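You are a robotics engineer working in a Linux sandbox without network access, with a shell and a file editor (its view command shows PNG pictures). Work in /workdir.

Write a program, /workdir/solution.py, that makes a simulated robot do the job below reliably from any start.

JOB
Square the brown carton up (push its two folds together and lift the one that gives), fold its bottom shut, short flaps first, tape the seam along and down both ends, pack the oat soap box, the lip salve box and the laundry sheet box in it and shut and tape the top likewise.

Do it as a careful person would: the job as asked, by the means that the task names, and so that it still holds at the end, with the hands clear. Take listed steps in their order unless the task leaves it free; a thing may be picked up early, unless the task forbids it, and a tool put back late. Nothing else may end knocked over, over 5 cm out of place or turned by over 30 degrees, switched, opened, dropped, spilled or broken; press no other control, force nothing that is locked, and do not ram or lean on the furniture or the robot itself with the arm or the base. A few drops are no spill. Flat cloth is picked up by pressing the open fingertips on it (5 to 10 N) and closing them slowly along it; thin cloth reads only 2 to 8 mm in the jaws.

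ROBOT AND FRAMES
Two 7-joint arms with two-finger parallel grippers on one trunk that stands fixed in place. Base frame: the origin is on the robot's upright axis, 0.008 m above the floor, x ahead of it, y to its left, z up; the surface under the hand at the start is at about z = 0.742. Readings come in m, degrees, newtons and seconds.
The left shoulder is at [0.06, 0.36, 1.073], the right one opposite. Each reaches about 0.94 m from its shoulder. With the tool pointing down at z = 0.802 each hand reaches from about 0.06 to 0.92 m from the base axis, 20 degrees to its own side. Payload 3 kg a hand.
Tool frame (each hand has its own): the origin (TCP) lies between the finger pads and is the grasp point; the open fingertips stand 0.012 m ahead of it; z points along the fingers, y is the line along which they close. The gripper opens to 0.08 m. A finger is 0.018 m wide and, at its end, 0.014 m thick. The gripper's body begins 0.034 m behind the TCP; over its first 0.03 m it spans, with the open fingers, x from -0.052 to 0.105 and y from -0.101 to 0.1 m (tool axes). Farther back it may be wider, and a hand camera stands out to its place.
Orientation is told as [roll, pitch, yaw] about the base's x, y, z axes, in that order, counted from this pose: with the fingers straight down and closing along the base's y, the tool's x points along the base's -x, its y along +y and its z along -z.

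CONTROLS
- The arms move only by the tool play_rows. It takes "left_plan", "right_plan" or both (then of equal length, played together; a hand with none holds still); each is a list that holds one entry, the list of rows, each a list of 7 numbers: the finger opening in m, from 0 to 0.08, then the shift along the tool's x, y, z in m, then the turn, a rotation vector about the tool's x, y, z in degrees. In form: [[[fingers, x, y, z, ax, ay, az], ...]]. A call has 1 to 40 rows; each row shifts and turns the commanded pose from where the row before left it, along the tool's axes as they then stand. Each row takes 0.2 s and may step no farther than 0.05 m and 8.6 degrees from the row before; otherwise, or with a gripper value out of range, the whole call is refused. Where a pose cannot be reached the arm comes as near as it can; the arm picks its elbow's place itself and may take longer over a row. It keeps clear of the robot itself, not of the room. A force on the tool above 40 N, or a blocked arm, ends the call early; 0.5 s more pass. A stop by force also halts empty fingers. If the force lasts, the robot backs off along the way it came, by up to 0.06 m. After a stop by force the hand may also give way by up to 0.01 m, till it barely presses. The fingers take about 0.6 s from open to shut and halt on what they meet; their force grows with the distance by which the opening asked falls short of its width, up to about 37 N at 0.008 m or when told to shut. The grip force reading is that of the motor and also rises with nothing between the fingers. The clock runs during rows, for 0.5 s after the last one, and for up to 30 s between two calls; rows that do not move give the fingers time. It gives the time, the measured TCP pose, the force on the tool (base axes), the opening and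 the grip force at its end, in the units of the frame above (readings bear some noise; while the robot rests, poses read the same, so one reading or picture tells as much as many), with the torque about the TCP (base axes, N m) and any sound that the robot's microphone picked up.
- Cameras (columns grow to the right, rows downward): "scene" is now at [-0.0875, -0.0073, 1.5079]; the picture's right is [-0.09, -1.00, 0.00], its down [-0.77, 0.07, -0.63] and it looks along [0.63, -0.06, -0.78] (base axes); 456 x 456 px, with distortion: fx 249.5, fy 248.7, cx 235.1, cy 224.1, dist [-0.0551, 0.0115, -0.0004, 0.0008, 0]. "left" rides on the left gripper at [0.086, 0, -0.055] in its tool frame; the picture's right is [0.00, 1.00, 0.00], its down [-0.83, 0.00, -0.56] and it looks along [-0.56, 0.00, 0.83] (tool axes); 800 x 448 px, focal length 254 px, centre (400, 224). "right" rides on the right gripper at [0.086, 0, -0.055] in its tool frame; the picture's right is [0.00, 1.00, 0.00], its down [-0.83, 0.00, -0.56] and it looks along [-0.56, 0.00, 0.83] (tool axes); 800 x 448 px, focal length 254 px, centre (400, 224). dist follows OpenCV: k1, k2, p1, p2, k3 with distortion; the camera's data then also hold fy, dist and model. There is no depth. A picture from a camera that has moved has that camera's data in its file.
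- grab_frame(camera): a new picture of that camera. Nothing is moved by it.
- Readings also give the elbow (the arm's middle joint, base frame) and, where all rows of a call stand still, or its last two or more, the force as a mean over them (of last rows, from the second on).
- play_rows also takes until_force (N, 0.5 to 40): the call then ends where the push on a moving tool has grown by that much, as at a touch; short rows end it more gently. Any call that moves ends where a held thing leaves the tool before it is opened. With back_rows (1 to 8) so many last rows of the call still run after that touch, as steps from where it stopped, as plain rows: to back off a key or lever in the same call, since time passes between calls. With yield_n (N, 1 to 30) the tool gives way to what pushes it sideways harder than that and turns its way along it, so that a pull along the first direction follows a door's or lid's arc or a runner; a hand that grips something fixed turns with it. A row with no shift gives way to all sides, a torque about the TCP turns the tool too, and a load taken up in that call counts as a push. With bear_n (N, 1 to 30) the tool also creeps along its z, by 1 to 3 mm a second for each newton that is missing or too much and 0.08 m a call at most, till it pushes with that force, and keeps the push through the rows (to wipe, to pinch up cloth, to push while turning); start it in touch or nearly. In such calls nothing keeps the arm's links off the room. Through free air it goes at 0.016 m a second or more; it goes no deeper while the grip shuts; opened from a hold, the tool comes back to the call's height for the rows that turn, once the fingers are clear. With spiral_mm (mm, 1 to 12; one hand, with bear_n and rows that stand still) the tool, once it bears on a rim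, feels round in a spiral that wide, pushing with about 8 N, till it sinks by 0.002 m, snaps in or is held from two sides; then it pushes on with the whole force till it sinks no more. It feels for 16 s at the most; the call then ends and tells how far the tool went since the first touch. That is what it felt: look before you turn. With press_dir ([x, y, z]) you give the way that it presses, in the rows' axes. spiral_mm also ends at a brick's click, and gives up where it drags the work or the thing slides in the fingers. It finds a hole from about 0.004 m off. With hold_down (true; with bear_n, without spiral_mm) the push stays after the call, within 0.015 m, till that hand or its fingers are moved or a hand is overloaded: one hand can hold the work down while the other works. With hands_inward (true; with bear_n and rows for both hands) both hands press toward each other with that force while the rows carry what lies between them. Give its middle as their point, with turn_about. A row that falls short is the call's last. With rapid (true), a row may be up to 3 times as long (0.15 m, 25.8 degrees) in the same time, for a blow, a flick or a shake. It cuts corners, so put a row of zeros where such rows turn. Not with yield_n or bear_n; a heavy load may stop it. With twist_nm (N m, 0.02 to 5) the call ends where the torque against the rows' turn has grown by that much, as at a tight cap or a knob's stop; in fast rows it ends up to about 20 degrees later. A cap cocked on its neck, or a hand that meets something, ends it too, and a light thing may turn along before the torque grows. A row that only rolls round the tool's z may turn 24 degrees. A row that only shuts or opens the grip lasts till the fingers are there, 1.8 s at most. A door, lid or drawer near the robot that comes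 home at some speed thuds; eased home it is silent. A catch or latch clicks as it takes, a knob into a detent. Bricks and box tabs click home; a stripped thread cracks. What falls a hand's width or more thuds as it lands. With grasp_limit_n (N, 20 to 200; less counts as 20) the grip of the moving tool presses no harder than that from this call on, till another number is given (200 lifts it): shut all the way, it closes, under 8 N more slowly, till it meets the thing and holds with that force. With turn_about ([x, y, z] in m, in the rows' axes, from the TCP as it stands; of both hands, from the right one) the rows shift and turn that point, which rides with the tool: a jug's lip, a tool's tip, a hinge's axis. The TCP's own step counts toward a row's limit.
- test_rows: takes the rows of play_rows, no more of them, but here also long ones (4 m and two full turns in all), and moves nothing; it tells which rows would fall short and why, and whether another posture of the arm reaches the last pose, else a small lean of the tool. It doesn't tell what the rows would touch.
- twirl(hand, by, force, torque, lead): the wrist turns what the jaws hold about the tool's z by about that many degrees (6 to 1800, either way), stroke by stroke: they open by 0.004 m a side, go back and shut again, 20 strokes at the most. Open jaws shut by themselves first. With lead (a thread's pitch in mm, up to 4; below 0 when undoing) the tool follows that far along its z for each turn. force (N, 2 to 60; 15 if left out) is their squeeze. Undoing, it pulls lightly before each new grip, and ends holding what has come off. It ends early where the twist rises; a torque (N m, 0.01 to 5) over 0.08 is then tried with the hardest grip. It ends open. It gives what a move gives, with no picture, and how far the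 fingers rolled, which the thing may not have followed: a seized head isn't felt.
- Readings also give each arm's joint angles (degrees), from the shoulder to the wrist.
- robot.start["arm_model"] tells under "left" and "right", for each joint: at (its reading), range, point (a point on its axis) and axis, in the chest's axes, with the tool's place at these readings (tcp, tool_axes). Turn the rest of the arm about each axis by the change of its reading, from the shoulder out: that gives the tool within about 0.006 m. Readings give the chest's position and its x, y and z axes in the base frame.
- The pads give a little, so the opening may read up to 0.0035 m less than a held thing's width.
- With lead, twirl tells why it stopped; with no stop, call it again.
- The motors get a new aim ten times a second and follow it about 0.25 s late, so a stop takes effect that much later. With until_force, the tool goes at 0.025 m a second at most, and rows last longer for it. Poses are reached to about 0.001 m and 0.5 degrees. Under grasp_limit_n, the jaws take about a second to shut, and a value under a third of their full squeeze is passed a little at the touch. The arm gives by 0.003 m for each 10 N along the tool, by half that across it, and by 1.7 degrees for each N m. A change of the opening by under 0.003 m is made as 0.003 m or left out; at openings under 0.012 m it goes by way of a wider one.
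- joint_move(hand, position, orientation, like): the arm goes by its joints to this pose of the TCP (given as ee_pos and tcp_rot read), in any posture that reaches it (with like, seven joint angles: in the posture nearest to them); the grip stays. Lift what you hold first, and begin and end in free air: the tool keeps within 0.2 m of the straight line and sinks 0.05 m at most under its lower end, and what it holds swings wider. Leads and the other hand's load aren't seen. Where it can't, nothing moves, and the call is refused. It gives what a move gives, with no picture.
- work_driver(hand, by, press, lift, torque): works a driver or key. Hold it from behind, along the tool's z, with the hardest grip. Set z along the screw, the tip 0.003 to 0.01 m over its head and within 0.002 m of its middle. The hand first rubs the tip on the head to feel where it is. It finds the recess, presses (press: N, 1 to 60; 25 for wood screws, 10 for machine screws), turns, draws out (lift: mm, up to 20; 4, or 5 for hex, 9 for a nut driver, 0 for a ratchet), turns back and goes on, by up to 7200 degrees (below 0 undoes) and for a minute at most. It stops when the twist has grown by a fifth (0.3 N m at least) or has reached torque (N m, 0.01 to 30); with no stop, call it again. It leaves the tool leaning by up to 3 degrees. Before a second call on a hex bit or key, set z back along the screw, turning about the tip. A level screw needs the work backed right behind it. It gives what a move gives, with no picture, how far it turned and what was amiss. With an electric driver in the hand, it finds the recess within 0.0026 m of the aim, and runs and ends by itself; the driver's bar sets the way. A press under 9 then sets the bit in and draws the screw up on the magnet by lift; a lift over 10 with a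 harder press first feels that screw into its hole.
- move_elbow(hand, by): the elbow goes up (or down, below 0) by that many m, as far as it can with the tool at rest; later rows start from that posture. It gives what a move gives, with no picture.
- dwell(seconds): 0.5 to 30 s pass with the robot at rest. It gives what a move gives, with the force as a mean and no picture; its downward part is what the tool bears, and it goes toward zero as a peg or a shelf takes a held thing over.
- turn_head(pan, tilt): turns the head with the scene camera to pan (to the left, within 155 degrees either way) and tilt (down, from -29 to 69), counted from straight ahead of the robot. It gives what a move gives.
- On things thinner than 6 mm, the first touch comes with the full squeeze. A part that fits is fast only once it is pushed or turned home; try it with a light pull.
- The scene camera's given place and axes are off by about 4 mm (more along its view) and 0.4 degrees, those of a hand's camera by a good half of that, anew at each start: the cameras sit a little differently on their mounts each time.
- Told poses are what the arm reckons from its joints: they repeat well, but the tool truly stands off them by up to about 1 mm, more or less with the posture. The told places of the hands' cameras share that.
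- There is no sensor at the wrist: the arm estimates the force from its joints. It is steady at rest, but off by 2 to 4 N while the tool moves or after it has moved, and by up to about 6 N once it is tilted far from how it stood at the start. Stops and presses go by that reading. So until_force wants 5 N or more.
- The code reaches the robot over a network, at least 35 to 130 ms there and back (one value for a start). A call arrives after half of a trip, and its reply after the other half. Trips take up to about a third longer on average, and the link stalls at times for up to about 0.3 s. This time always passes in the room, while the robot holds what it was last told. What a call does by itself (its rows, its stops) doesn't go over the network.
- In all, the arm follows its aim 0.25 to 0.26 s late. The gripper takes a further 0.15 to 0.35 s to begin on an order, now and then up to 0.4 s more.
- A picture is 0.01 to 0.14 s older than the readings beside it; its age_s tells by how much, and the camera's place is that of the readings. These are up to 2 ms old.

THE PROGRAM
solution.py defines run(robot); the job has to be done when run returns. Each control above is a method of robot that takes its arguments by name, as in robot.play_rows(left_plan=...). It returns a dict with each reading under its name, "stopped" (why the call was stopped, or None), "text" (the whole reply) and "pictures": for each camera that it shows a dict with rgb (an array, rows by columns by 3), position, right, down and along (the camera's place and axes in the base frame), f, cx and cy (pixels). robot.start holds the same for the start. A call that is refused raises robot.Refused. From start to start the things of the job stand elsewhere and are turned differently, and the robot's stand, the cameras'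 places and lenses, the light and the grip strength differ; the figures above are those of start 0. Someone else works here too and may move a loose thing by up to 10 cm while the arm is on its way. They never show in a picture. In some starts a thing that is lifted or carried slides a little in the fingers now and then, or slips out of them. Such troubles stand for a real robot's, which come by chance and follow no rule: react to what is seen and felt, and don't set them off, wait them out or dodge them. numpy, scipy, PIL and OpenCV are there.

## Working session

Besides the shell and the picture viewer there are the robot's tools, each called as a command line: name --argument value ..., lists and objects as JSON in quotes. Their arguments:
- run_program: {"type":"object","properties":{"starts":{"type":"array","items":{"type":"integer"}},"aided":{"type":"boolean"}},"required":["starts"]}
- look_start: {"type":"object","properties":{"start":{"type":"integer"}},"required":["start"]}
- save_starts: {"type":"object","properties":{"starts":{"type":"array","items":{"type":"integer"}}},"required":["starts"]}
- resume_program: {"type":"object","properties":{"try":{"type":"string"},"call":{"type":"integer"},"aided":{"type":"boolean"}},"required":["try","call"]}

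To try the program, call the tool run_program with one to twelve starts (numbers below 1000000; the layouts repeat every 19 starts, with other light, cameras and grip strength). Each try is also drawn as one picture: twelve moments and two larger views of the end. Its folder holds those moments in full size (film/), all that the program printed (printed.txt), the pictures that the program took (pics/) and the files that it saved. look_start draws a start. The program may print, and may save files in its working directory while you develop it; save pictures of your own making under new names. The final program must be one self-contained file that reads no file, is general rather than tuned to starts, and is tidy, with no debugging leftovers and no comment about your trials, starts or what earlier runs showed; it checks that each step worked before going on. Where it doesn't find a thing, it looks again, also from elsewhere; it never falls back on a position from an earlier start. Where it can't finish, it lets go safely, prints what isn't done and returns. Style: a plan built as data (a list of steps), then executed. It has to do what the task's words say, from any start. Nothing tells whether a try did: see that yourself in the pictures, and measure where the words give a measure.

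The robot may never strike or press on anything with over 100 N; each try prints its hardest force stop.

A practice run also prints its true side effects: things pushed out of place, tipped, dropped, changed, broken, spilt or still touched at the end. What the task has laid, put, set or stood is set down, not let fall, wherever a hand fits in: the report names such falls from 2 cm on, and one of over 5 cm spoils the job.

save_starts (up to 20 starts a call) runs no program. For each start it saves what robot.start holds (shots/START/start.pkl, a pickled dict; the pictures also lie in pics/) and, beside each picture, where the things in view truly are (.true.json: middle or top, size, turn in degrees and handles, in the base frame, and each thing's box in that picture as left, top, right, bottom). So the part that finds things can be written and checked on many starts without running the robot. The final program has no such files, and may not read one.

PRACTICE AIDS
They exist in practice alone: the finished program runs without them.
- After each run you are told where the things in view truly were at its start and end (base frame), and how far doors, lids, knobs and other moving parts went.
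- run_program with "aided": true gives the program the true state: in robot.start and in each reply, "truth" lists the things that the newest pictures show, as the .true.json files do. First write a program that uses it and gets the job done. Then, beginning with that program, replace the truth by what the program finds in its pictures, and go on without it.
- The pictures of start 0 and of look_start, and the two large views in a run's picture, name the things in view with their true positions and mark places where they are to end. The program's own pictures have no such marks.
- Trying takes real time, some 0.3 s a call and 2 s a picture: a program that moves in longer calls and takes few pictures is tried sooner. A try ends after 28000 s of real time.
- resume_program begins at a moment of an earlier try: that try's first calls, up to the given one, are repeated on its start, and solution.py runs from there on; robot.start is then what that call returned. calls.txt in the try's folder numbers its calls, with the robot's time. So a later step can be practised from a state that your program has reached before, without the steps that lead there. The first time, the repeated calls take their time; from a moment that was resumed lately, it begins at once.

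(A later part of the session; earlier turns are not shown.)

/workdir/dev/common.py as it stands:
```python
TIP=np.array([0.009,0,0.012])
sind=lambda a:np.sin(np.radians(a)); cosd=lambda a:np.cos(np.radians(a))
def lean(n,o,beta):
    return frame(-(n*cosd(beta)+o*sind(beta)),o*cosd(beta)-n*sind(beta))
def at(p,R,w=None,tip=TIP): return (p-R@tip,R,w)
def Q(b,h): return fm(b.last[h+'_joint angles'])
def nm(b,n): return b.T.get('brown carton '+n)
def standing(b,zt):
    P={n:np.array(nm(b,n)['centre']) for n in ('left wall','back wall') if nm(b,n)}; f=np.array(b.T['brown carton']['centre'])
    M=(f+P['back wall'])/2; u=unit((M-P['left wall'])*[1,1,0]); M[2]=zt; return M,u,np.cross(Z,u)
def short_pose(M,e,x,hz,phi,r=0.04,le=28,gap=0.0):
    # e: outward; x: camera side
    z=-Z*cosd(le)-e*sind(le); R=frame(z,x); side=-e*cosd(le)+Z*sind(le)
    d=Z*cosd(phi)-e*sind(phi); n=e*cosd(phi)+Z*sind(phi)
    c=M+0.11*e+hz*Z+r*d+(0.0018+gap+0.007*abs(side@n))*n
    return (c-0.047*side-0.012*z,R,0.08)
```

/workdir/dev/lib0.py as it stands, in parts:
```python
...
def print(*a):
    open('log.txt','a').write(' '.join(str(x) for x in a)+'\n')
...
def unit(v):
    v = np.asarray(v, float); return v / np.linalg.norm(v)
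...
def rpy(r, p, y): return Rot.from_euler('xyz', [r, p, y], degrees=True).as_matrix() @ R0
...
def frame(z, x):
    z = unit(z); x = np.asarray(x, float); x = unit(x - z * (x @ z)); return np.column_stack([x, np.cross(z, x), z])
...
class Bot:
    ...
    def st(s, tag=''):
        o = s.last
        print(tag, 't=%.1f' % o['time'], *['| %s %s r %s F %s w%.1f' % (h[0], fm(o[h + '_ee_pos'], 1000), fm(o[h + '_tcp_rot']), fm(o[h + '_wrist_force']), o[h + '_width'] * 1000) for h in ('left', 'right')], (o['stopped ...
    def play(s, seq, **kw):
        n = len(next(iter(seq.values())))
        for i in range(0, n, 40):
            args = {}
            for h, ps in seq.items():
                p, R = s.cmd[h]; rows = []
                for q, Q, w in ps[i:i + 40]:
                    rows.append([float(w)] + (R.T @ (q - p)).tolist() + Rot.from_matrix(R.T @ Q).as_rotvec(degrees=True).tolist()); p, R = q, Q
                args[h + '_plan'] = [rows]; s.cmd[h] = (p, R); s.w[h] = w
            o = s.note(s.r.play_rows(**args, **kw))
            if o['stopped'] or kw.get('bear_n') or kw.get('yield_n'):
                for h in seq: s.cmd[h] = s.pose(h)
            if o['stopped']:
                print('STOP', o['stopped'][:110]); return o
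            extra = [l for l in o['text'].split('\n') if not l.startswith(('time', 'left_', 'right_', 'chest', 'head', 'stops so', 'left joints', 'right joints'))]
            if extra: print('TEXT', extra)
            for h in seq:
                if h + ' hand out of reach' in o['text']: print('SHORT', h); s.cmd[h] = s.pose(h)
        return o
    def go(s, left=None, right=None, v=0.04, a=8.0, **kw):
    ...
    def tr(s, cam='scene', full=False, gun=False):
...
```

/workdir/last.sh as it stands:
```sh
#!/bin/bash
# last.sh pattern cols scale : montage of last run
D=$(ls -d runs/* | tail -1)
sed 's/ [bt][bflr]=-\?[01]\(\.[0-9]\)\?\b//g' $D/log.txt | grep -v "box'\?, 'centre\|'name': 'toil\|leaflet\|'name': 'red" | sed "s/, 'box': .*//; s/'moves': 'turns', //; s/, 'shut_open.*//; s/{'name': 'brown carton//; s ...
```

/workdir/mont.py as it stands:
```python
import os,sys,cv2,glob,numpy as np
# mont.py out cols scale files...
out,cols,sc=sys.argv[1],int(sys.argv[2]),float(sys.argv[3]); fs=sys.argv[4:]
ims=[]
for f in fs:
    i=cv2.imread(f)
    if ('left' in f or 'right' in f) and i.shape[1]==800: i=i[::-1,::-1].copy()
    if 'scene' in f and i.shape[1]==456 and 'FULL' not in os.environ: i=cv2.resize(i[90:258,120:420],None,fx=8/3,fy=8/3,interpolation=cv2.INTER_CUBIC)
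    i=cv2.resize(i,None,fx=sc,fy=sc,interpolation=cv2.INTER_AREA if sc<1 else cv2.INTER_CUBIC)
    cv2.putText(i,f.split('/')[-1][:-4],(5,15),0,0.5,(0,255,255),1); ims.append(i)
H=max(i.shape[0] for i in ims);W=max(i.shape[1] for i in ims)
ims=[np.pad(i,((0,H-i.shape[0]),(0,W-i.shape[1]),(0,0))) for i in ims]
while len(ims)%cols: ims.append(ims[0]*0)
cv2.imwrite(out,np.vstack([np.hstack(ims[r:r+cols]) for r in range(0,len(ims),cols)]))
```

View /workdir/m.png

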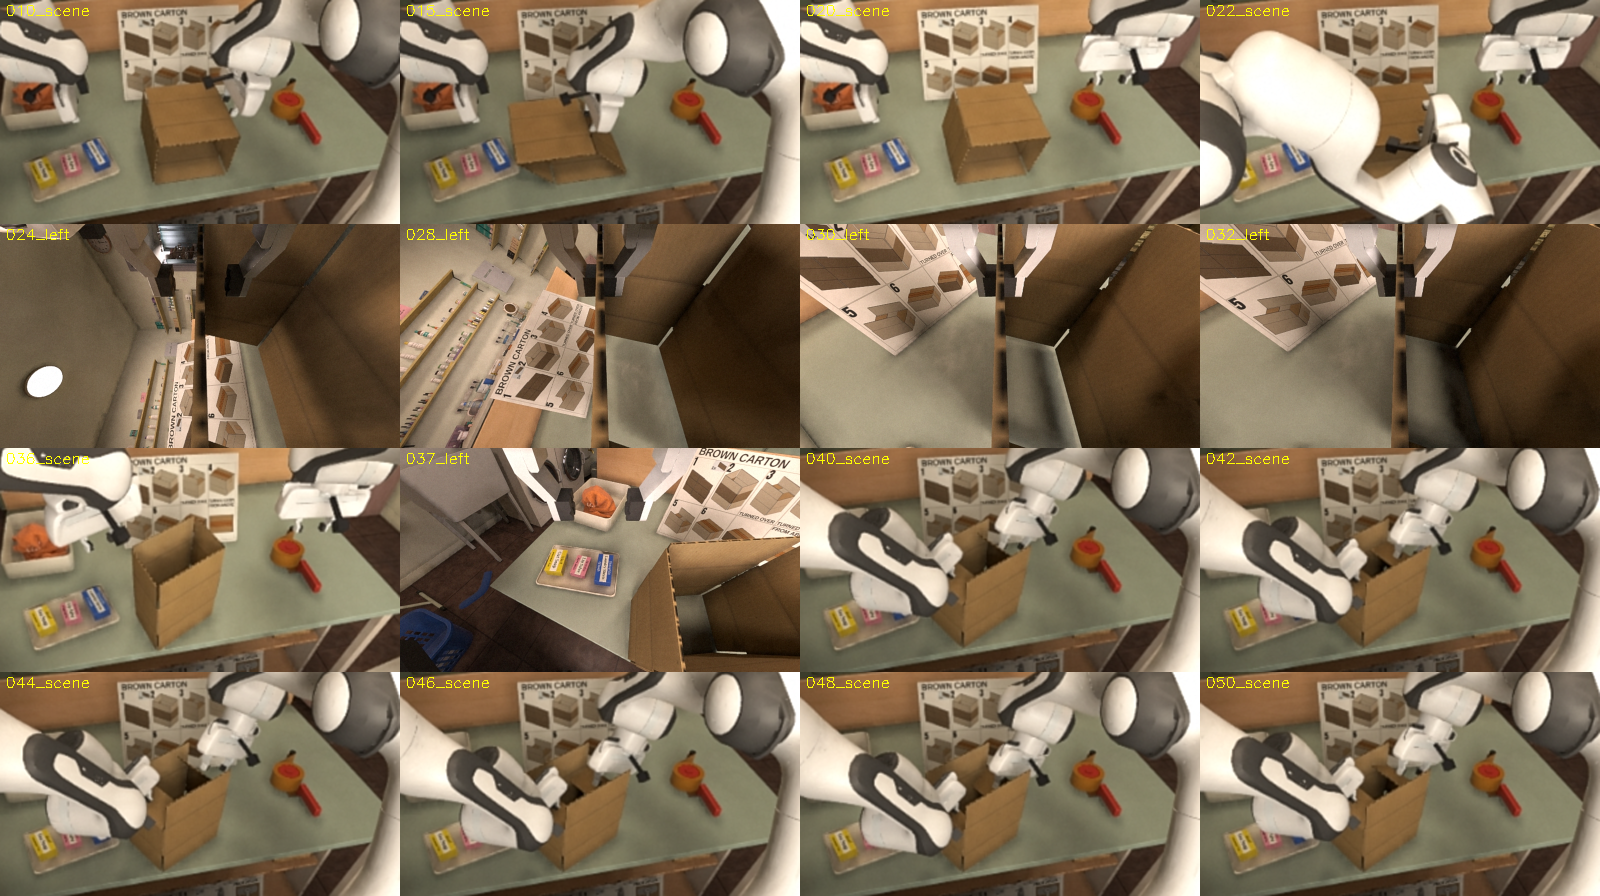

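```bash
cd /workdir && cat >> dev/common.py <<'E'
def long_pose(M,e,hz,phi,r=0.05,le=15,gap=0.0,w=0.07):
    z=-Z*cosd(le)-e*sind(le); R=frame(z,e); side=-R[:,0]
    d=Z*cosd(phi)-e*sind(phi); n=e*cosd(phi)+Z*sind(phi)
    c=M+0.0765*e+hz*Z+r*d+(0.0018+gap+0.009*abs(side@n))*n
    return (c-0.012*z,R,w)
E
cat > dev/e10.py <<'E'
def run(robot):
    b = Bot(robot); zt=0.7423
    b.go(**{h:(b.cmd[h][0]+0.14*Z,) for h in b.cmd}); b.tr('scene',full=True)
    M,u,v=standing(b,zt); print(M,u)
    rr=lambda phi:np.interp(phi,[0,45,90],[0.055,0.055,0.045])
    S=lambda phi,**k:dict(left=long_pose(M-0.02*u,v,0.1775,phi,r=rr(phi),**k),right=long_pose(M+0.02*u,-v,0.1775,phi,r=rr(phi),**k))
    s=S(0,gap=0.02)
    b.go(left=[(b.cmd['left'][0],rpy(0,0,-50)),(s['left'][0]+0.08*Z,*s['left'][1:])]); print(Q(b,'left'))
    b.go(**{h:[(s[h][0]+0.08*Z,*s[h][1:]),s[h]] for h in s})
    def fold(a0,a1):
        ps=[S(a) for a in np.linspace(a0,a1,int(abs(a1-a0)/5)+1)]; b.go(**{h:[p[h] for p in ps] for h in s},v=0.008); b.st(a1); b.tr('scene left')
    fold(0,10); fold(10,20); fold(20,45); fold(45,75); fold(75,90); fold(90,95); fold(95,100)
E
cat dev/lib0.py dev/common.py dev/e10.py > solution.py
```

```text
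(no output)
```

resume_program --try "015_start0" --call 43 --aided true

```text
start 0: the program ran to its end; ended at 90 s after 25 calls; force stops 5, the hardest at 52 N; side effects: care carton back bottom is still touched; care carton front bottom is still touched; picture: runs/016_start0/film.png
truly, at the start (base frame, m): brown carton middle [0.635, -0.165, 0.744], turned -86.0 degrees; oat soap box middle [0.562, 0.257, 0.762], turned -156.0 degrees; brown carton inside top [0.59, -0.168, 0.821], turned -86.0 degrees; lip salve box middle [0.592, 0.178, 0.757], turned -165.0 degrees; laundry sheet box middle [0.619, 0.103, 0.761], turned -158.0 degrees; brown carton back wall middle [0.646, -0.314, 0.753], turned to 178.0 degrees (shut 90.0, open 0.0); brown carton back bottom flap middle [0.558, -0.321, 0.753], turned to 0.0 degrees (shut 90.0, open 0.0); toiletries tray middle [0.59, 0.182, 0.747], turned -160.0 degrees; brown carton back top flap middle [0.735, -0.307, 0.753], turned to 0.0 degrees (shut 90.0, open 0.0); brown carton left wall middle [0.632, -0.13, 0.751], turned to 2.0 degrees (shut 90.0, open 0.0); brown carton front bottom flap middle [0.546, -0.171, 0.744], turned to 0.0 degrees (shut 90.0, open 0.0); brown carton left bottom flap middle [0.548, -0.136, 0.751], turned to 0.0 degrees (shut 90.0, open 0.0); brown carton front top flap middle [0.724, -0.158, 0.744], turned to 0.0 degrees (shut 90.0, open 0.0); brown carton left top flap middle [0.717, -0.123, 0.751], turned to 0.0 degrees (shut 90.0, open 0.0); carton leaflet middle [1.0, -0.207, 0.875], turned -89.0 degrees; red tape gun middle [0.753, -0.576, 0.771], turned 2.0 degrees
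truly, at the end (base frame, m): brown carton middle [0.524, -0.171, 0.869], turned -52.0 degrees; oat soap box middle [0.562, 0.257, 0.762], turned -156.0 degrees; brown carton inside top [0.584, -0.124, 0.913], turned -52.0 degrees; lip salve box middle [0.592, 0.178, 0.757], turned -165.0 degrees; laundry sheet box middle [0.619, 0.103, 0.761], turned -158.0 degrees; brown carton front bottom flap middle [0.525, -0.17, 0.958], turned to 2.7 degrees (shut 90.0, open 0.0); brown carton back bottom flap middle [0.642, -0.079, 0.957], turned to 5.9 degrees (shut 90.0, open 0.0); brown carton back wall middle [0.645, -0.076, 0.869], turned to 90.2 degrees (shut 90.0, open 0.0); brown carton left bottom flap middle [0.536, -0.063, 0.933], turned to 63.0 degrees (shut 90.0, open 0.0); brown carton right bottom flap middle [0.632, -0.185, 0.932], turned to 64.5 degrees (shut 90.0, open 0.0); brown carton left wall middle [0.515, -0.036, 0.869], turned to 89.8 degrees (shut 90.0, open 0.0); brown carton front top flap middle [0.523, -0.172, 0.78], turned to -0.9 degrees (shut 90.0, open 0.0); brown carton back top flap middle [0.644, -0.077, 0.78], turned to 1.4 degrees (shut 90.0, open 0.0); brown carton left top flap middle [0.515, -0.036, 0.784], turned to 0.0 degrees (shut 90.0, open 0.0); toiletries tray middle [0.59, 0.182, 0.747], turned -160.0 degrees; carton leaflet middle [1.0, -0.207, 0.875], turned -89.0 degrees
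truly, parts that move: brown carton back wall turns from 90 (shut) to 0 (open) degrees: 178 at the start, 45.8 to 178 on the way, 90.2 at the end; brown carton back bottom flap turns from 90 (shut) to 0 (open) degrees: 0 at the start, -1.9 to 6.2 on the way, 5.9 at the end; brown carton back top flap turns from 90 (shut) to 0 (open) degrees: 0 at the start, 0 to 2.5 on the way, 1.4 at the end; brown carton left wall turns from 90 (shut) to 0 (open) degrees: 2 at the start, 2 to 134.2 on the way, 89.8 at the end; brown carton front bottom flap turns from 90 (shut) to 0 (open) degrees: 0 at the start, 0 to 6.2 on the way, 2.7 at the end; brown carton left bottom flap turns from 90 (shut) to 0 (open) degrees: 0 at the start, 0 to 121.6 on the way, 63 at the end; brown carton front top flap turns from 90 (shut) to 0 (open) degrees: 0 at the start, -0.9 to 0.7 on the way, -0.9 at the end; brown carton left top flap turns from 90 (shut) to 0 (open) degrees: 0 at the start, 0 to 0 on the way, 0 at the end
```

```bash
cd /workdir && ./last.sh _ 4 0.5
```

```text
    bl=63 br=64.4 wb=90.9 wl=89.1 wr=89.1 ('bro', [0.505, -0.175, 0.869], -56.0, 90)
       ', 'centre': [0.505, -0.175, 0.869], 'size': [0.22, 0.101, 0.004], 'yaw': -56.0, 'tilt': 90, 'foot_top_z': [0.818, 0.919]}
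        inside', 'top': [0.568, -0.132, 0.913], 'size': [0.208, 0.138], 'yaw': -56.0}
        right bottom flap', 'centre': [0.613, -0.196, 0.932], 'axis': [-0.84, -0.55, 0.0], 'pivot': [0.631, -0.225, 0.916], 'now': 64.4
        left bottom flap', 'centre': [0.525, -0.068, 0.933], 'axis': [0.84, 0.55, 0.0], 'pivot': [0.506, -0.04, 0.916], 'now': 63.0
        back bottom flap', 'centre': [0.633, -0.09, 0.958], 'axis': [0.56, -0.83, 0.0], 'pivot': [0.633, -0.09, 0.919], 'now': -0.2
        front bottom flap', 'centre': [0.505, -0.175, 0.958], 'axis': [-0.56, 0.83, 0.0], 'pivot': [0.505, -0.175, 0.919], 'now': 0.0
        right wall', 'centre': [0.631, -0.225, 0.869], 'axis': [0.0, 0.0, 1.0], 'pivot': [0.568, -0.265, 0.869], 'now': 89.1
        left wall', 'centre': [0.506, -0.04, 0.869], 'axis': [0.0, 0.0, 1.0], 'pivot': [0.57, 0.0, 0.869], 'now': 89.1
        back wall', 'centre': [0.633, -0.09, 0.869], 'axis': [0.0, 0.0, 1.0], 'pivot': [0.693, -0.183, 0.869], 'now': 90.9
        left top flap', 'centre': [0.506, -0.04, 0.784], 'axis': [-0.84, -0.55, 0.0], 'pivot': [0.506, -0.04, 0.822], 'now': 0.0
        back top flap', 'centre': [0.633, -0.091, 0.78], 'axis': [-0.56, 0.83, 0.0], 'pivot': [0.633, -0.09, 0.818], 'now': 0.5
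        front top flap', 'centre': [0.505, -0.174, 0.78], 'axis': [0.56, -0.83, 0.0], 'pivot': [0.505, -0.175, 0.818], 'now': 0.6
[ 0.569  -0.1325  0.7423] [ 0.5629 -0.8265  0.    ]
9,43,37,64,-10,84,-106
10 t=80.9 | l 628,-68,989 r 0,-15,-146 F 10,4,1 w70.0 | r 512,-196,987 r 0,-15,35 F -10,-7,-0 w70.0 
    bb=6 bf=5.8 bl=63.1 br=64.4 wb=90.1 wl=89.9 ('bro', [0.509, -0.178, 0.869], -55.0, 90)
20 t=82.2 | l 629,-65,990 r 0,-14,-145 F 28,17,3 w70.0 | r 516,-194,984 r 0,-14,35 F -28,-19,3 w70.0 
    bb=6.2 bf=6.2 bl=63.3 br=64.4 tb=2.5 wb=90.1 wl=89.9 ('bro', [0.513, -0.177, 0.869], -54.0, 90)
STOP stopped in row 3 (right hand): the force on the tool passed its limit at 48 N (the readings are from after the
45 t=83.6 | l 630,-63,990 r 0,-13,-144 F 5,2,2 w70.0 | r 517,-193,983 r 0,-14,36 F -3,-2,-2 w70.0 stopped in row 3 (right hand):
    bb=5.9 bf=5.6 bl=63.1 br=64.4 wb=90.2 wl=89.8 ('bro', [0.514, -0.177, 0.869], -54.0, 90)
STOP stopped in row 4 (right hand): the force on the tool passed its limit at 52 N (the readings are from after the
75 t=85.0 | l 631,-60,988 r 1,-13,-143 F 5,3,1 w70.0 | r 519,-192,976 r 1,-12,36 F -4,-2,0 w70.0 stopped in row 4 (right hand):
    bb=5.9 bf=5.6 bl=63 br=64.4 wb=90.2 wl=89.8 ('bro', [0.518, -0.176, 0.869], -53.0, 90)
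STOP stopped in row 5 (left hand): the force on the tool passed its limit at 48 N (the readings are from after the 
90 t=86.7 | l 633,-56,979 r 1,-12,-143 F 6,1,0 w70.0 | r 521,-190,964 r 1,-12,37 F -4,-3,-2 w70.0 stopped in row 5 (left hand): 
    bb=5.9 bf=5.6 bl=63 br=64.4 wb=90.2 wl=89.8 ('bro', [0.52, -0.174, 0.869], -52.0, 90)
STOP stopped in row 5 (right hand): the force on the tool passed its limit at 49 N (the readings are from after the
95 t=88.3 | l 635,-53,970 r 1,-11,-142 F 6,4,2 w70.0 | r 522,-190,951 r 1,-11,38 F -4,-4,-1 w70.0 stopped in row 5 (right hand):
    bb=5.9 bf=5 bl=63 br=64.5 wb=90.2 wl=89.8 ('bro', [0.522, -0.172, 0.869], -52.0, 90)
STOP stopped in row 5 (left hand): the force on the tool passed its limit at 48 N (the readings are from after the 
100 t=89.8 | l 636,-51,963 r 1,-11,-142 F 7,3,1 w70.0 | r 523,-190,942 r 1,-11,38 F -6,-4,-0 w70.0 stopped in row 5 (left hand): 
    bb=5.9 bf=2.7 bl=63 br=64.5 wb=90.2 wl=89.8 ('bro', [0.524, -0.171, 0.869], -52.0, 90)
```

View /workdir/m.png

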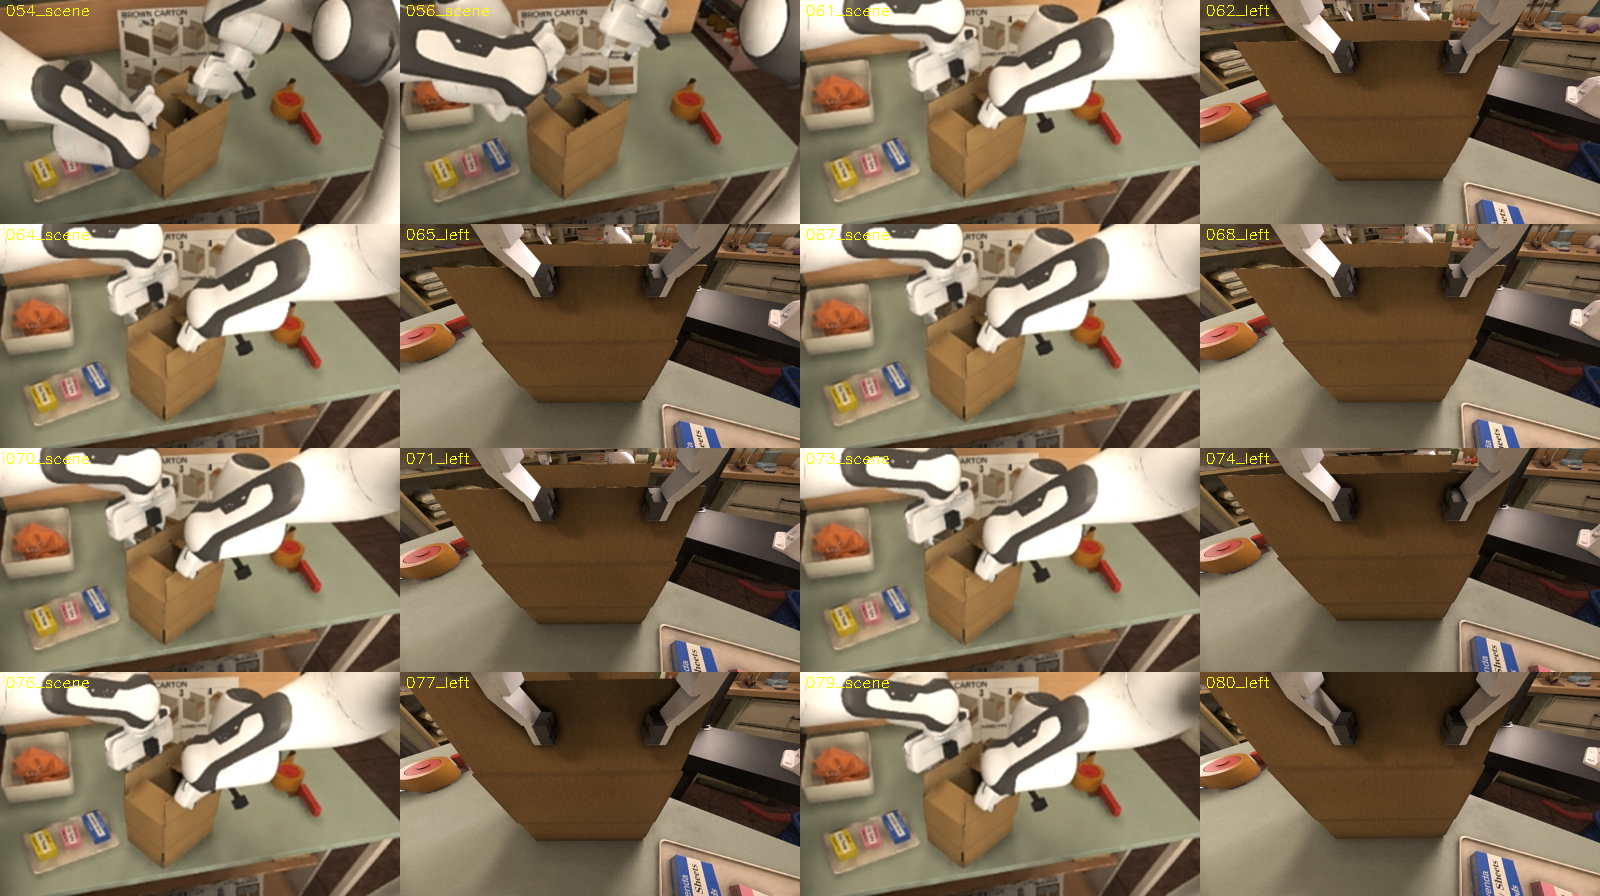

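```bash
cd /workdir && tail -5 runs/015_start0/calls.txt; sed -i "s/print('STOP', o\['stopped'\]\[:110\]); return o/print('STOP', o['stopped'][:110])\n                if 'passed its limit' in o['stopped'] and not kw.get('until_force'): s.st(); s.tr('scene left right'); raise SystemExit\n                return o/" dev/lib0.py
cat > dev/e10.py <<'E'
def run(robot):
    b = Bot(robot); zt=0.7423
    robot.dwell(seconds=20)
    b.go(**{h:(b.cmd[h][0]+0.17*Z,) for h in b.cmd}); b.tr('scene')
    M,u,v=standing(b,zt); print(M,u); hz=0.1775
    Fp=lambda phi,r=0.065,le=35,**k:long_pose(M+0.03*u,-v,hz,phi,r=r,le=le,**k)
    Bp=lambda phi,r=0.065,le=12,**k:long_pose(M-0.06*u,v,hz,phi,r=r,le=le,w=0.04,**k)
    RH=frame(-Z*cosd(8)+v*sind(8),v); H=lambda z:(M+0.045*v+z*Z-0.012*RH[:,2],RH,0.08)
    b.go(left=[(b.cmd['left'][0],rpy(0,0,-50))],right=[(Fp(0,gap=0.03)[0]+0.06*Z,*Fp(0)[1:])])
    b.go(left=H(0.28),right=Fp(0,gap=0.02)); print(Q(b,'left'),Q(b,'right'))
    b.go(left=H(0.168),v=0.01); b.st(); b.tr('scene left')
    b.go(right=[Fp(a) for a in range(0,21,5)],v=0.008); b.st(); b.tr('scene')
    b.go(right=[Fp(a) for a in range(25,46,5)],v=0.008); b.st(); b.tr('scene')
    b.go(left=[H(0.28),(Bp(0,gap=0.03)[0]+0.04*Z,*Bp(0)[1:]),Bp(0,gap=0.02)],v=0.02); b.st(); b.tr('scene')
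    b.go(right=[Fp(a,r=np.interp(a,[45,90],[0.065,0.05])) for a in range(50,91,5)],v=0.008); b.st(); b.tr('scene')
    b.go(right=Fp(90,r=0.05,gap=-0.007),v=0.003); b.st(); b.tr('scene')
    b.go(left=[Bp(a) for a in range(0,21,5)],v=0.008); b.st(); b.tr('scene')
    b.go(left=[Bp(a) for a in range(25,91,5)],v=0.008); b.st(); b.tr('scene')
    b.go(left=[Bp(90,r=0.0765),Bp(90,r=0.0765,le=0,gap=-0.007)],v=0.004); b.st(); b.tr('scene left')
    b.go(right=(b.cmd['right'][0]+0.08*Z-0.05*v,)); b.st(); b.tr('scene right')
E
cat dev/lib0.py dev/common.py dev/e10.py > solution.py
```

```text
39 66.4 s grab_frame
40 67.6 s play_rows
41 67.7 s grab_frame
42 70.5 s play_rows
43 70.5 s grab_frame
```

resume_program --try "015_start0" --call 41 --aided true

```text
start 0: the program ran to its end; ended at 121 s after 28 calls; force stops 0; side effects: care carton left bottom is still touched; care carton front bottom is still touched; picture: runs/017_start0/film.png
truly, at the start (base frame, m): brown carton middle [0.635, -0.165, 0.744], turned -86.0 degrees; oat soap box middle [0.562, 0.257, 0.762], turned -156.0 degrees; brown carton inside top [0.59, -0.168, 0.821], turned -86.0 degrees; lip salve box middle [0.592, 0.178, 0.757], turned -165.0 degrees; laundry sheet box middle [0.619, 0.103, 0.761], turned -158.0 degrees; brown carton back wall middle [0.646, -0.314, 0.753], turned to 178.0 degrees (shut 90.0, open 0.0); brown carton back bottom flap middle [0.558, -0.321, 0.753], turned to 0.0 degrees (shut 90.0, open 0.0); toiletries tray middle [0.59, 0.182, 0.747], turned -160.0 degrees; brown carton back top flap middle [0.735, -0.307, 0.753], turned to 0.0 degrees (shut 90.0, open 0.0); brown carton left wall middle [0.632, -0.13, 0.751], turned to 2.0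 degrees (shut 90.0, open 0.0); brown carton front bottom flap middle [0.546, -0.171, 0.744], turned to 0.0 degrees (shut 90.0, open 0.0); brown carton left bottom flap middle [0.548, -0.136, 0.751], turned to 0.0 degrees (shut 90.0, open 0.0); brown carton front top flap middle [0.724, -0.158, 0.744], turned to 0.0 degrees (shut 90.0, open 0.0); brown carton left top flap middle [0.717, -0.123, 0.751], turned to 0.0 degrees (shut 90.0, open 0.0); carton leaflet middle [1.0, -0.207, 0.875], turned -89.0 degrees; red tape gun middle [0.753, -0.576, 0.771], turned 2.0 degrees
truly, at the end (base frame, m): brown carton middle [0.556, -0.134, 0.868], turned -44.0 degrees; oat soap box middle [0.562, 0.257, 0.762], turned -156.0 degrees; brown carton inside top [0.605, -0.084, 0.922], turned -44.0 degrees; lip salve box middle [0.592, 0.178, 0.757], turned -165.0 degrees; laundry sheet box middle [0.619, 0.103, 0.761], turned -158.0 degrees; brown carton left bottom flap middle [0.553, -0.037, 0.93], turned to 81.5 degrees (shut 90.0, open 0.0); brown carton front bottom flap middle [0.547, -0.143, 0.955], turned to -1.1 degrees (shut 90.0, open 0.0); brown carton left wall middle [0.532, -0.004, 0.878], turned to 87.3 degrees (shut 90.0, open 0.0); brown carton right bottom flap middle [0.661, -0.139, 0.935], turned to 74.8 degrees (shut 90.0, open 0.0); brown carton back bottom flap middle [0.659, -0.039, 0.977], turned to -0.1 degrees (shut 90.0, open 0.0); brown carton front top flap middle [0.565, -0.125, 0.78], turned to 0.5 degrees (shut 90.0, open 0.0); brown carton left top flap middle [0.54, 0.005, 0.794], turned to 0.0 degrees (shut 90.0, open 0.0); brown carton right wall middle [0.692, -0.16, 0.878], turned to 87.3 degrees (shut 90.0, open 0.0); brown carton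 right top flap middle [0.7, -0.152, 0.794], turned to -0.0 degrees (shut 90.0, open 0.0); toiletries tray middle [0.59, 0.182, 0.747], turned -160.0 degrees
truly, parts that move: brown carton back wall turns from 90 (shut) to 0 (open) degrees: 178 at the start, 45.8 to 178 on the way, 92.7 at the end; brown carton back bottom flap turns from 90 (shut) to 0 (open) degrees: 0 at the start, -1.9 to 7.1 on the way, -0.1 at the end; brown carton back top flap turns from 90 (shut) to 0 (open) degrees: 0 at the start, 0 to 9.6 on the way, 0.5 at the end; brown carton left wall turns from 90 (shut) to 0 (open) degrees: 2 at the start, 2 to 134.2 on the way, 87.3 at the end; brown carton front bottom flap turns from 90 (shut) to 0 (open) degrees: 0 at the start, -1.1 to 14 on the way, -1.1 at the end; brown carton left bottom flap turns from 90 (shut) to 0 (open) degrees: 0 at the start, 0 to 122.8 on the way, 81.5 at the end; brown carton front top flap turns from 90 (shut) to 0 (open) degrees: 0 at the start, 0 to 0.7 on the way, 0.5 at the end; brown carton left top flap turns from 90 (shut) to 0 (open) degrees: 0 at the start, 0 to 0 on the way, 0 at the end
```

```bash
cd /workdir && ./last.sh _ 4 0.5
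```

```text
    bl=73.9 br=74.8 wb=91 wl=89 wr=89 ('bro', [0.504, -0.174, 0.869], -56.0, 90)
[ 0.5685 -0.132   0.7423] [ 0.5578 -0.83    0.    ]
17,37,35,78,-30,72,-90 29,-15,-4,158,59,4,-67
 t=99.2 | l 604,-108,919 r -1,8,-146 F 1,1,7 w80.0 | r 492,-220,992 r -1,-35,34 F -2,1,-0 w70.0 
    bl=100.1 br=100.8 wb=91.1 wl=88.9 ('bro', [0.504, -0.174, 0.869], -56.0, 90)
 t=101.3 | l 604,-107,920 r -1,8,-146 F 5,2,6 w79.9 | r 529,-196,990 r -1,-35,34 F -7,-2,0 w70.0 
    bf=10.8 bl=101.5 br=102.6 wb=92.6 wl=87.4 ('bro', [0.509, -0.167, 0.876], -56.0, 93)
 t=104.3 | l 606,-105,920 r -1,7,-146 F 8,4,3 w79.9 | r 551,-181,975 r -0,-35,35 F -9,-6,3 w70.0 
    bb=7.1 bf=13.8 bl=104.3 tb=9.6 wb=92.6 wl=87.4 ('bro', [0.529, -0.154, 0.882], -55.0, 96)
 t=107.8 | l 625,-21,993 r -0,-12,-146 F 2,-1,2 w40.0 | r 553,-180,976 r -1,-35,34 F -3,-0,-3 w70.0 
    bf=2.1 bl=85.2 br=77.8 wb=92.5 wl=87.5 ('bro', [0.544, -0.142, 0.869], -56.0, 90)
 t=110.2 | l 626,-21,993 r -0,-12,-146 F 2,-0,2 w40.0 | r 558,-176,934 r -1,-35,34 F -3,0,-2 w70.0 
    bl=81.6 br=76.4 wb=92.5 wl=87.5 ('bro', [0.552, -0.136, 0.869], -56.0, 90)
 t=111.5 | l 626,-21,993 r -0,-12,-146 F 2,0,2 w40.0 | r 558,-176,927 r -1,-35,34 F -2,0,-1 w70.0 
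    bl=81.6 br=76.3 wb=92.5 wl=87.5 ('bro', [0.552, -0.136, 0.869], -56.0, 90)
 t=113.5 | l 589,-46,993 r -0,-12,-146 F 3,1,1 w40.0 | r 558,-176,927 r -1,-35,34 F -2,1,-0 w70.0 
    bl=81.6 br=76.3 wb=92.5 wl=87.5 ('bro', [0.552, -0.136, 0.869], -56.0, 90)
 t=117.0 | l 546,-74,939 r 0,-13,-146 F -1,6,19 w40.0 | r 558,-176,927 r -1,-35,34 F -2,1,-0 w70.0 
    bl=80 wb=92.4 wl=87.6 ('bro', [0.553, -0.135, 0.869], -56.0, 90)
 t=118.8 | l 539,-84,941 r 0,-2,-145 F 6,2,32 w40.0 | r 558,-178,928 r -0,-36,34 F -6,-4,-1 w69.8 
    bl=81.1 br=74.8 wb=92.7 wl=87.3 wr=87.3 ('bro', [0.558, -0.132, 0.868], -44.0, 83)
 t=120.7 | l 536,-87,940 r 0,-2,-146 F 3,-5,28 w40.0 | r 516,-204,1007 r -0,-35,34 F -3,1,-2 w70.0 
    bl=81.5 br=74.8 wb=92.7 wl=87.3 wr=87.3 ('bro', [0.556, -0.134, 0.868], -44.0, 82)
```

View /workdir/m.png

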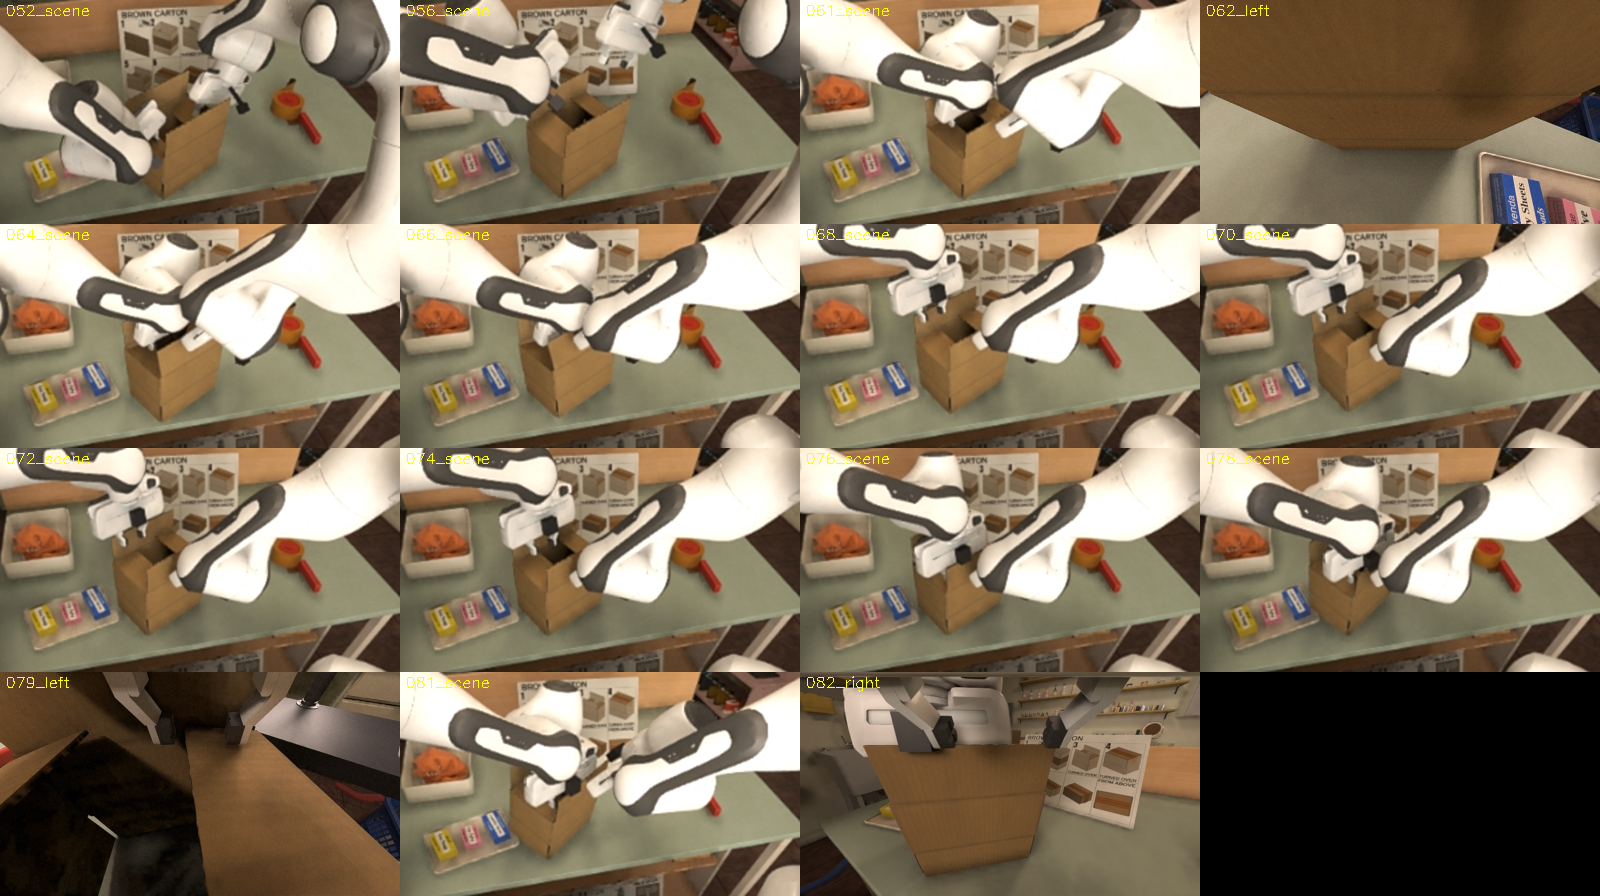

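```bash
cd /workdir && cat > dev/e10.py <<'E'
def run(robot):
    b = Bot(robot); zt=0.7423
    M=np.array([0.569,-0.1325,zt]); u=unit([0.5629,-0.8265,0]); v=np.cross(Z,u)
    S=lambda phi,**k:dict(left=short_pose(M,-u,-v,0.1735,phi,le=np.interp(phi,[110,150],[28,12]),**k),right=short_pose(M,u,-v,0.1735,phi,le=np.interp(phi,[110,150],[28,12]),**k))
    def fold(a0,a1,**k):
        ps=[S(a) for a in np.linspace(a0,a1,int(abs(a1-a0)/5)+2)]; b.go(**{h:[p[h] for p in ps] for h in b.cmd},v=0.008,**k); b.st(a1); b.tr()
    fold(130,140); fold(140,50); fold(50,140); robot.dwell(seconds=30); fold(140,50);  robot.dwell(seconds=30); b.tr()
    fold(50,140); robot.dwell(seconds=30); robot.dwell(seconds=30); fold(140,50)
    fold(50,147); fold(147,154); robot.dwell(seconds=30); fold(154,50); robot.dwell(seconds=30); b.tr()
E
cat dev/lib0.py dev/common.py dev/e10.py > solution.py
```

```text
(no output)
```

resume_program --try "015_start0" --call 41 --aided true

```text
start 0: the program ran to its end; ended at 288 s after 26 calls; force stops 0; side effects: none; picture: runs/018_start0/film.png
truly, at the start (base frame, m): brown carton middle [0.635, -0.165, 0.744], turned -86.0 degrees; oat soap box middle [0.562, 0.257, 0.762], turned -156.0 degrees; brown carton inside top [0.59, -0.168, 0.821], turned -86.0 degrees; lip salve box middle [0.592, 0.178, 0.757], turned -165.0 degrees; laundry sheet box middle [0.619, 0.103, 0.761], turned -158.0 degrees; brown carton back wall middle [0.646, -0.314, 0.753], turned to 178.0 degrees (shut 90.0, open 0.0); brown carton back bottom flap middle [0.558, -0.321, 0.753], turned to 0.0 degrees (shut 90.0, open 0.0); toiletries tray middle [0.59, 0.182, 0.747], turned -160.0 degrees; brown carton back top flap middle [0.735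, -0.307, 0.753], turned to 0.0 degrees (shut 90.0, open 0.0); brown carton left wall middle [0.632, -0.13, 0.751], turned to 2.0 degrees (shut 90.0, open 0.0); brown carton front bottom flap middle [0.546, -0.171, 0.744], turned to 0.0 degrees (shut 90.0, open 0.0); brown carton left bottom flap middle [0.548, -0.136, 0.751], turned to 0.0 degrees (shut 90.0, open 0.0); brown carton front top flap middle [0.724, -0.158, 0.744], turned to 0.0 degrees (shut 90.0, open 0.0); brown carton left top flap middle [0.717, -0.123, 0.751], turned to 0.0 degrees (shut 90.0, open 0.0); carton leaflet middle [1.0, -0.207, 0.875], turned -89.0 degrees; red tape gun middle [0.753, -0.576, 0.771], turned 2.0 degrees
truly, at the end (base frame, m): brown carton middle [0.503, -0.174, 0.869], turned -55.0 degrees; oat soap box middle [0.562, 0.257, 0.762], turned -156.0 degrees; brown carton inside top [0.566, -0.13, 0.913], turned -55.0 degrees; lip salve box middle [0.592, 0.178, 0.757], turned -165.0 degrees; laundry sheet box middle [0.619, 0.103, 0.761], turned -158.0 degrees; brown carton left bottom flap middle [0.524, -0.072, 0.907], turned to 102.7 degrees (shut 90.0, open 0.0); brown carton right bottom flap middle [0.612, -0.192, 0.907], turned to 102.8 degrees (shut 90.0, open 0.0); brown carton left wall middle [0.504, -0.041, 0.869], turned to 87.4 degrees (shut 90.0, open 0.0); brown carton right wall middle [0.633, -0.224, 0.869], turned to 87.4 degrees (shut 90.0, open 0.0); brown carton left top flap middle [0.504, -0.041, 0.784], turned to 0.0 degrees (shut 90.0, open 0.0); brown carton right top flap middle [0.632, -0.224, 0.784], turned to -0.0 degrees (shut 90.0, open 0.0); brown carton front bottom flap middle [0.503, -0.174, 0.958], turned to 0.0 degrees (shut 90.0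, open 0.0); brown carton back bottom flap middle [0.633, -0.091, 0.958], turned to -0.2 degrees (shut 90.0, open 0.0); brown carton back wall middle [0.633, -0.091, 0.869], turned to 92.6 degrees (shut 90.0, open 0.0); brown carton front top flap middle [0.504, -0.174, 0.78], turned to 0.7 degrees (shut 90.0, open 0.0); brown carton back top flap middle [0.632, -0.091, 0.78], turned to 0.8 degrees (shut 90.0, open 0.0)
truly, parts that move: brown carton back wall turns from 90 (shut) to 0 (open) degrees: 178 at the start, 90.5 to 178 on the way, 92.6 at the end; brown carton back bottom flap turns from 90 (shut) to 0 (open) degrees: 0 at the start, -0.2 to 0 on the way, -0.2 at the end; brown carton back top flap turns from 90 (shut) to 0 (open) degrees: 0 at the start, 0 to 1 on the way, 0.8 at the end; brown carton left wall turns from 90 (shut) to 0 (open) degrees: 2 at the start, 2 to 89.5 on the way, 87.4 at the end; brown carton front bottom flap turns from 90 (shut) to 0 (open) degrees: 0 at the start, 0 to 0 on the way, 0 at the end; brown carton left bottom flap turns from 90 (shut) to 0 (open) degrees: 0 at the start, 0 to 153.5 on the way, 102.7 at the end; brown carton front top flap turns from 90 (shut) to 0 (open) degrees: 0 at the start, 0 to 0.9 on the way, 0.7 at the end; brown carton left top flap turns from 90 (shut) to 0 (open) degrees: 0 at the start, 0 to 0 on the way, 0 at the end
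```

```bash
cd /workdir; ./last.sh _ 4 0.5
```

```text
140 t=69.3 | l 498,-28,888 r -16,0,34 F 1,-3,4 w80.0 | r 640,-236,888 r 16,0,34 F -2,1,4 w80.0 
    bl=137.5 br=137.5 wb=90.5 wl=89.5 wr=89.5 ('bro', [0.504, -0.175, 0.869], -56.0, 90)
50 t=73.9 | l 496,-26,929 r -27,0,34 F 2,-0,-3 w80.0 | r 641,-239,930 r 28,-0,34 F -1,1,-2 w80.0 
    bl=72.6 br=73.1 wb=91.4 wl=88.6 wr=88.6 ('bro', [0.504, -0.174, 0.869], -56.0, 90)
140 t=78.6 | l 498,-27,887 r -16,0,34 F 4,0,6 w80.0 | r 640,-236,887 r 16,-0,34 F -3,1,3 w80.0 
    bl=139.1 br=139 wb=91.9 wl=88.1 wr=88.1 ('bro', [0.504, -0.173, 0.869], -56.0, 90)
50 t=113.8 | l 497,-26,929 r -27,0,34 F 1,0,-1 w80.0 | r 642,-240,929 r 27,0,34 F -3,0,-0 w80.0 
    bl=84.6 br=84.2 wb=92.4 wl=87.6 wr=87.6 ('bro', [0.503, -0.174, 0.869], -55.0, 90)
    bl=84.6 br=84.2 wb=92.4 wl=87.6 wr=87.6 ('bro', [0.503, -0.174, 0.869], -55.0, 90)
140 t=149.2 | l 497,-27,887 r -16,0,34 F 3,-2,3 w80.0 | r 640,-238,887 r 16,0,34 F -3,4,1 w80.0 
    bl=140.2 br=139.4 wb=92.6 wl=87.4 wr=87.4 ('bro', [0.504, -0.174, 0.869], -55.0, 90)
50 t=214.9 | l 496,-26,928 r -27,0,34 F 0,0,-2 w80.0 | r 641,-240,930 r 27,0,34 F -1,1,-1 w80.0 
    bl=85 br=84.4 wb=92.5 wl=87.5 wr=87.5 ('bro', [0.503, -0.174, 0.869], -55.0, 90)
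147 t=219.9 | l 495,-25,885 r -13,0,34 F 2,-2,4 w80.0 | r 642,-239,886 r 13,0,34 F -3,3,2 w80.0 
    bl=146.7 br=146.4 wb=92.8 wl=87.2 wr=87.2 ('bro', [0.504, -0.173, 0.869], -55.0, 90)
154 t=221.2 | l 494,-22,883 r -12,0,34 F 3,-2,4 w80.0 | r 644,-244,883 r 12,0,34 F -2,2,2 w80.0 
    bl=153.5 br=154.6 wb=92.7 wl=87.3 wr=87.3 ('bro', [0.504, -0.173, 0.869], -55.0, 90)
50 t=256.8 | l 496,-26,928 r -27,0,34 F 2,1,-1 w80.0 | r 641,-239,930 r 28,-0,34 F -1,1,-1 w80.0 
    bl=102.7 br=102.8 wb=92.6 wl=87.4 wr=87.4 ('bro', [0.503, -0.174, 0.869], -55.0, 90)
    bl=102.7 br=102.8 wb=92.6 wl=87.4 wr=87.4 ('bro', [0.503, -0.174, 0.869], -55.0, 90)
```

```bash
cd /workdir && sed -n 1,12p runs/018_start0/calls.txt | tr '\n' ';'; cat > dev/e10.py <<'E'
def run(robot):
    b = Bot(robot); zt=0.7423
    b.go(**{h:(b.cmd[h][0]+0.14*Z,) for h in b.cmd}); b.tr('scene')
    M,u,v=standing(b,zt); print(M,u); hz=0.1775
    rr=lambda phi:np.interp(phi,[0,45,90],[0.055,0.055,0.045])
    S=lambda phi,**k:dict(left=long_pose(M-0.02*u,v,hz,phi,r=rr(phi),**k),right=long_pose(M+0.02*u,-v,hz,phi,r=rr(phi),**k))
    s=S(0,gap=0.02)
    b.go(left=[(b.cmd['left'][0],rpy(0,0,-50)),(s['left'][0]+0.08*Z,*s['left'][1:])]); print(Q(b,'left'))
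    b.go(**{h:[(s[h][0]+0.08*Z,*s[h][1:]),s[h]] for h in s})
    def fold(a0,a1):
        ps=[S(a) for a in np.linspace(a0,a1,int(abs(a1-a0)/5)+1)]; b.go(**{h:[p[h] for p in ps] for h in s},v=0.008); b.st(a1); b.tr('scene')
    fold(0,25); fold(25,45); fold(45,65); fold(65,90); fold(90,96)
    Bp=lambda du,**k:long_pose(M+du*u,v,hz,90,**k)
    b.go(left=Bp(-0.075,r=0.05,w=0.02,gap=-0.004),right=long_pose(M+0.075*u,-v,hz,90,r=0.05,w=0.02,gap=-0.004),v=0.005); b.st(); b.tr()
    b.go(left=[Bp(-0.075,r=0.0765,w=0.02,gap=-0.003),Bp(-0.075,r=0.0765,le=0,w=0.02,gap=-0.007)],v=0.004); b.st(); b.tr('scene left')
    b.go(right=(b.cmd['right'][0]+0.08*Z-0.05*v,)); b.st(); b.tr('scene right',full=True)
E
cat dev/lib0.py dev/common.py dev/e10.py > solution.py
```

```text
1 3.3 s play_rows;2 6.7 s play_rows;3 12.8 s play_rows;4 15.0 s play_rows;5 17.1 s play_rows;6 20.5 s play_rows;7 20.6 s grab_frame;8 22.6 s play_rows;9 24.2 s play_rows;10 25.7 s play_rows;11 25.8 s grab_frame;12 29.0 s play_rows;
```

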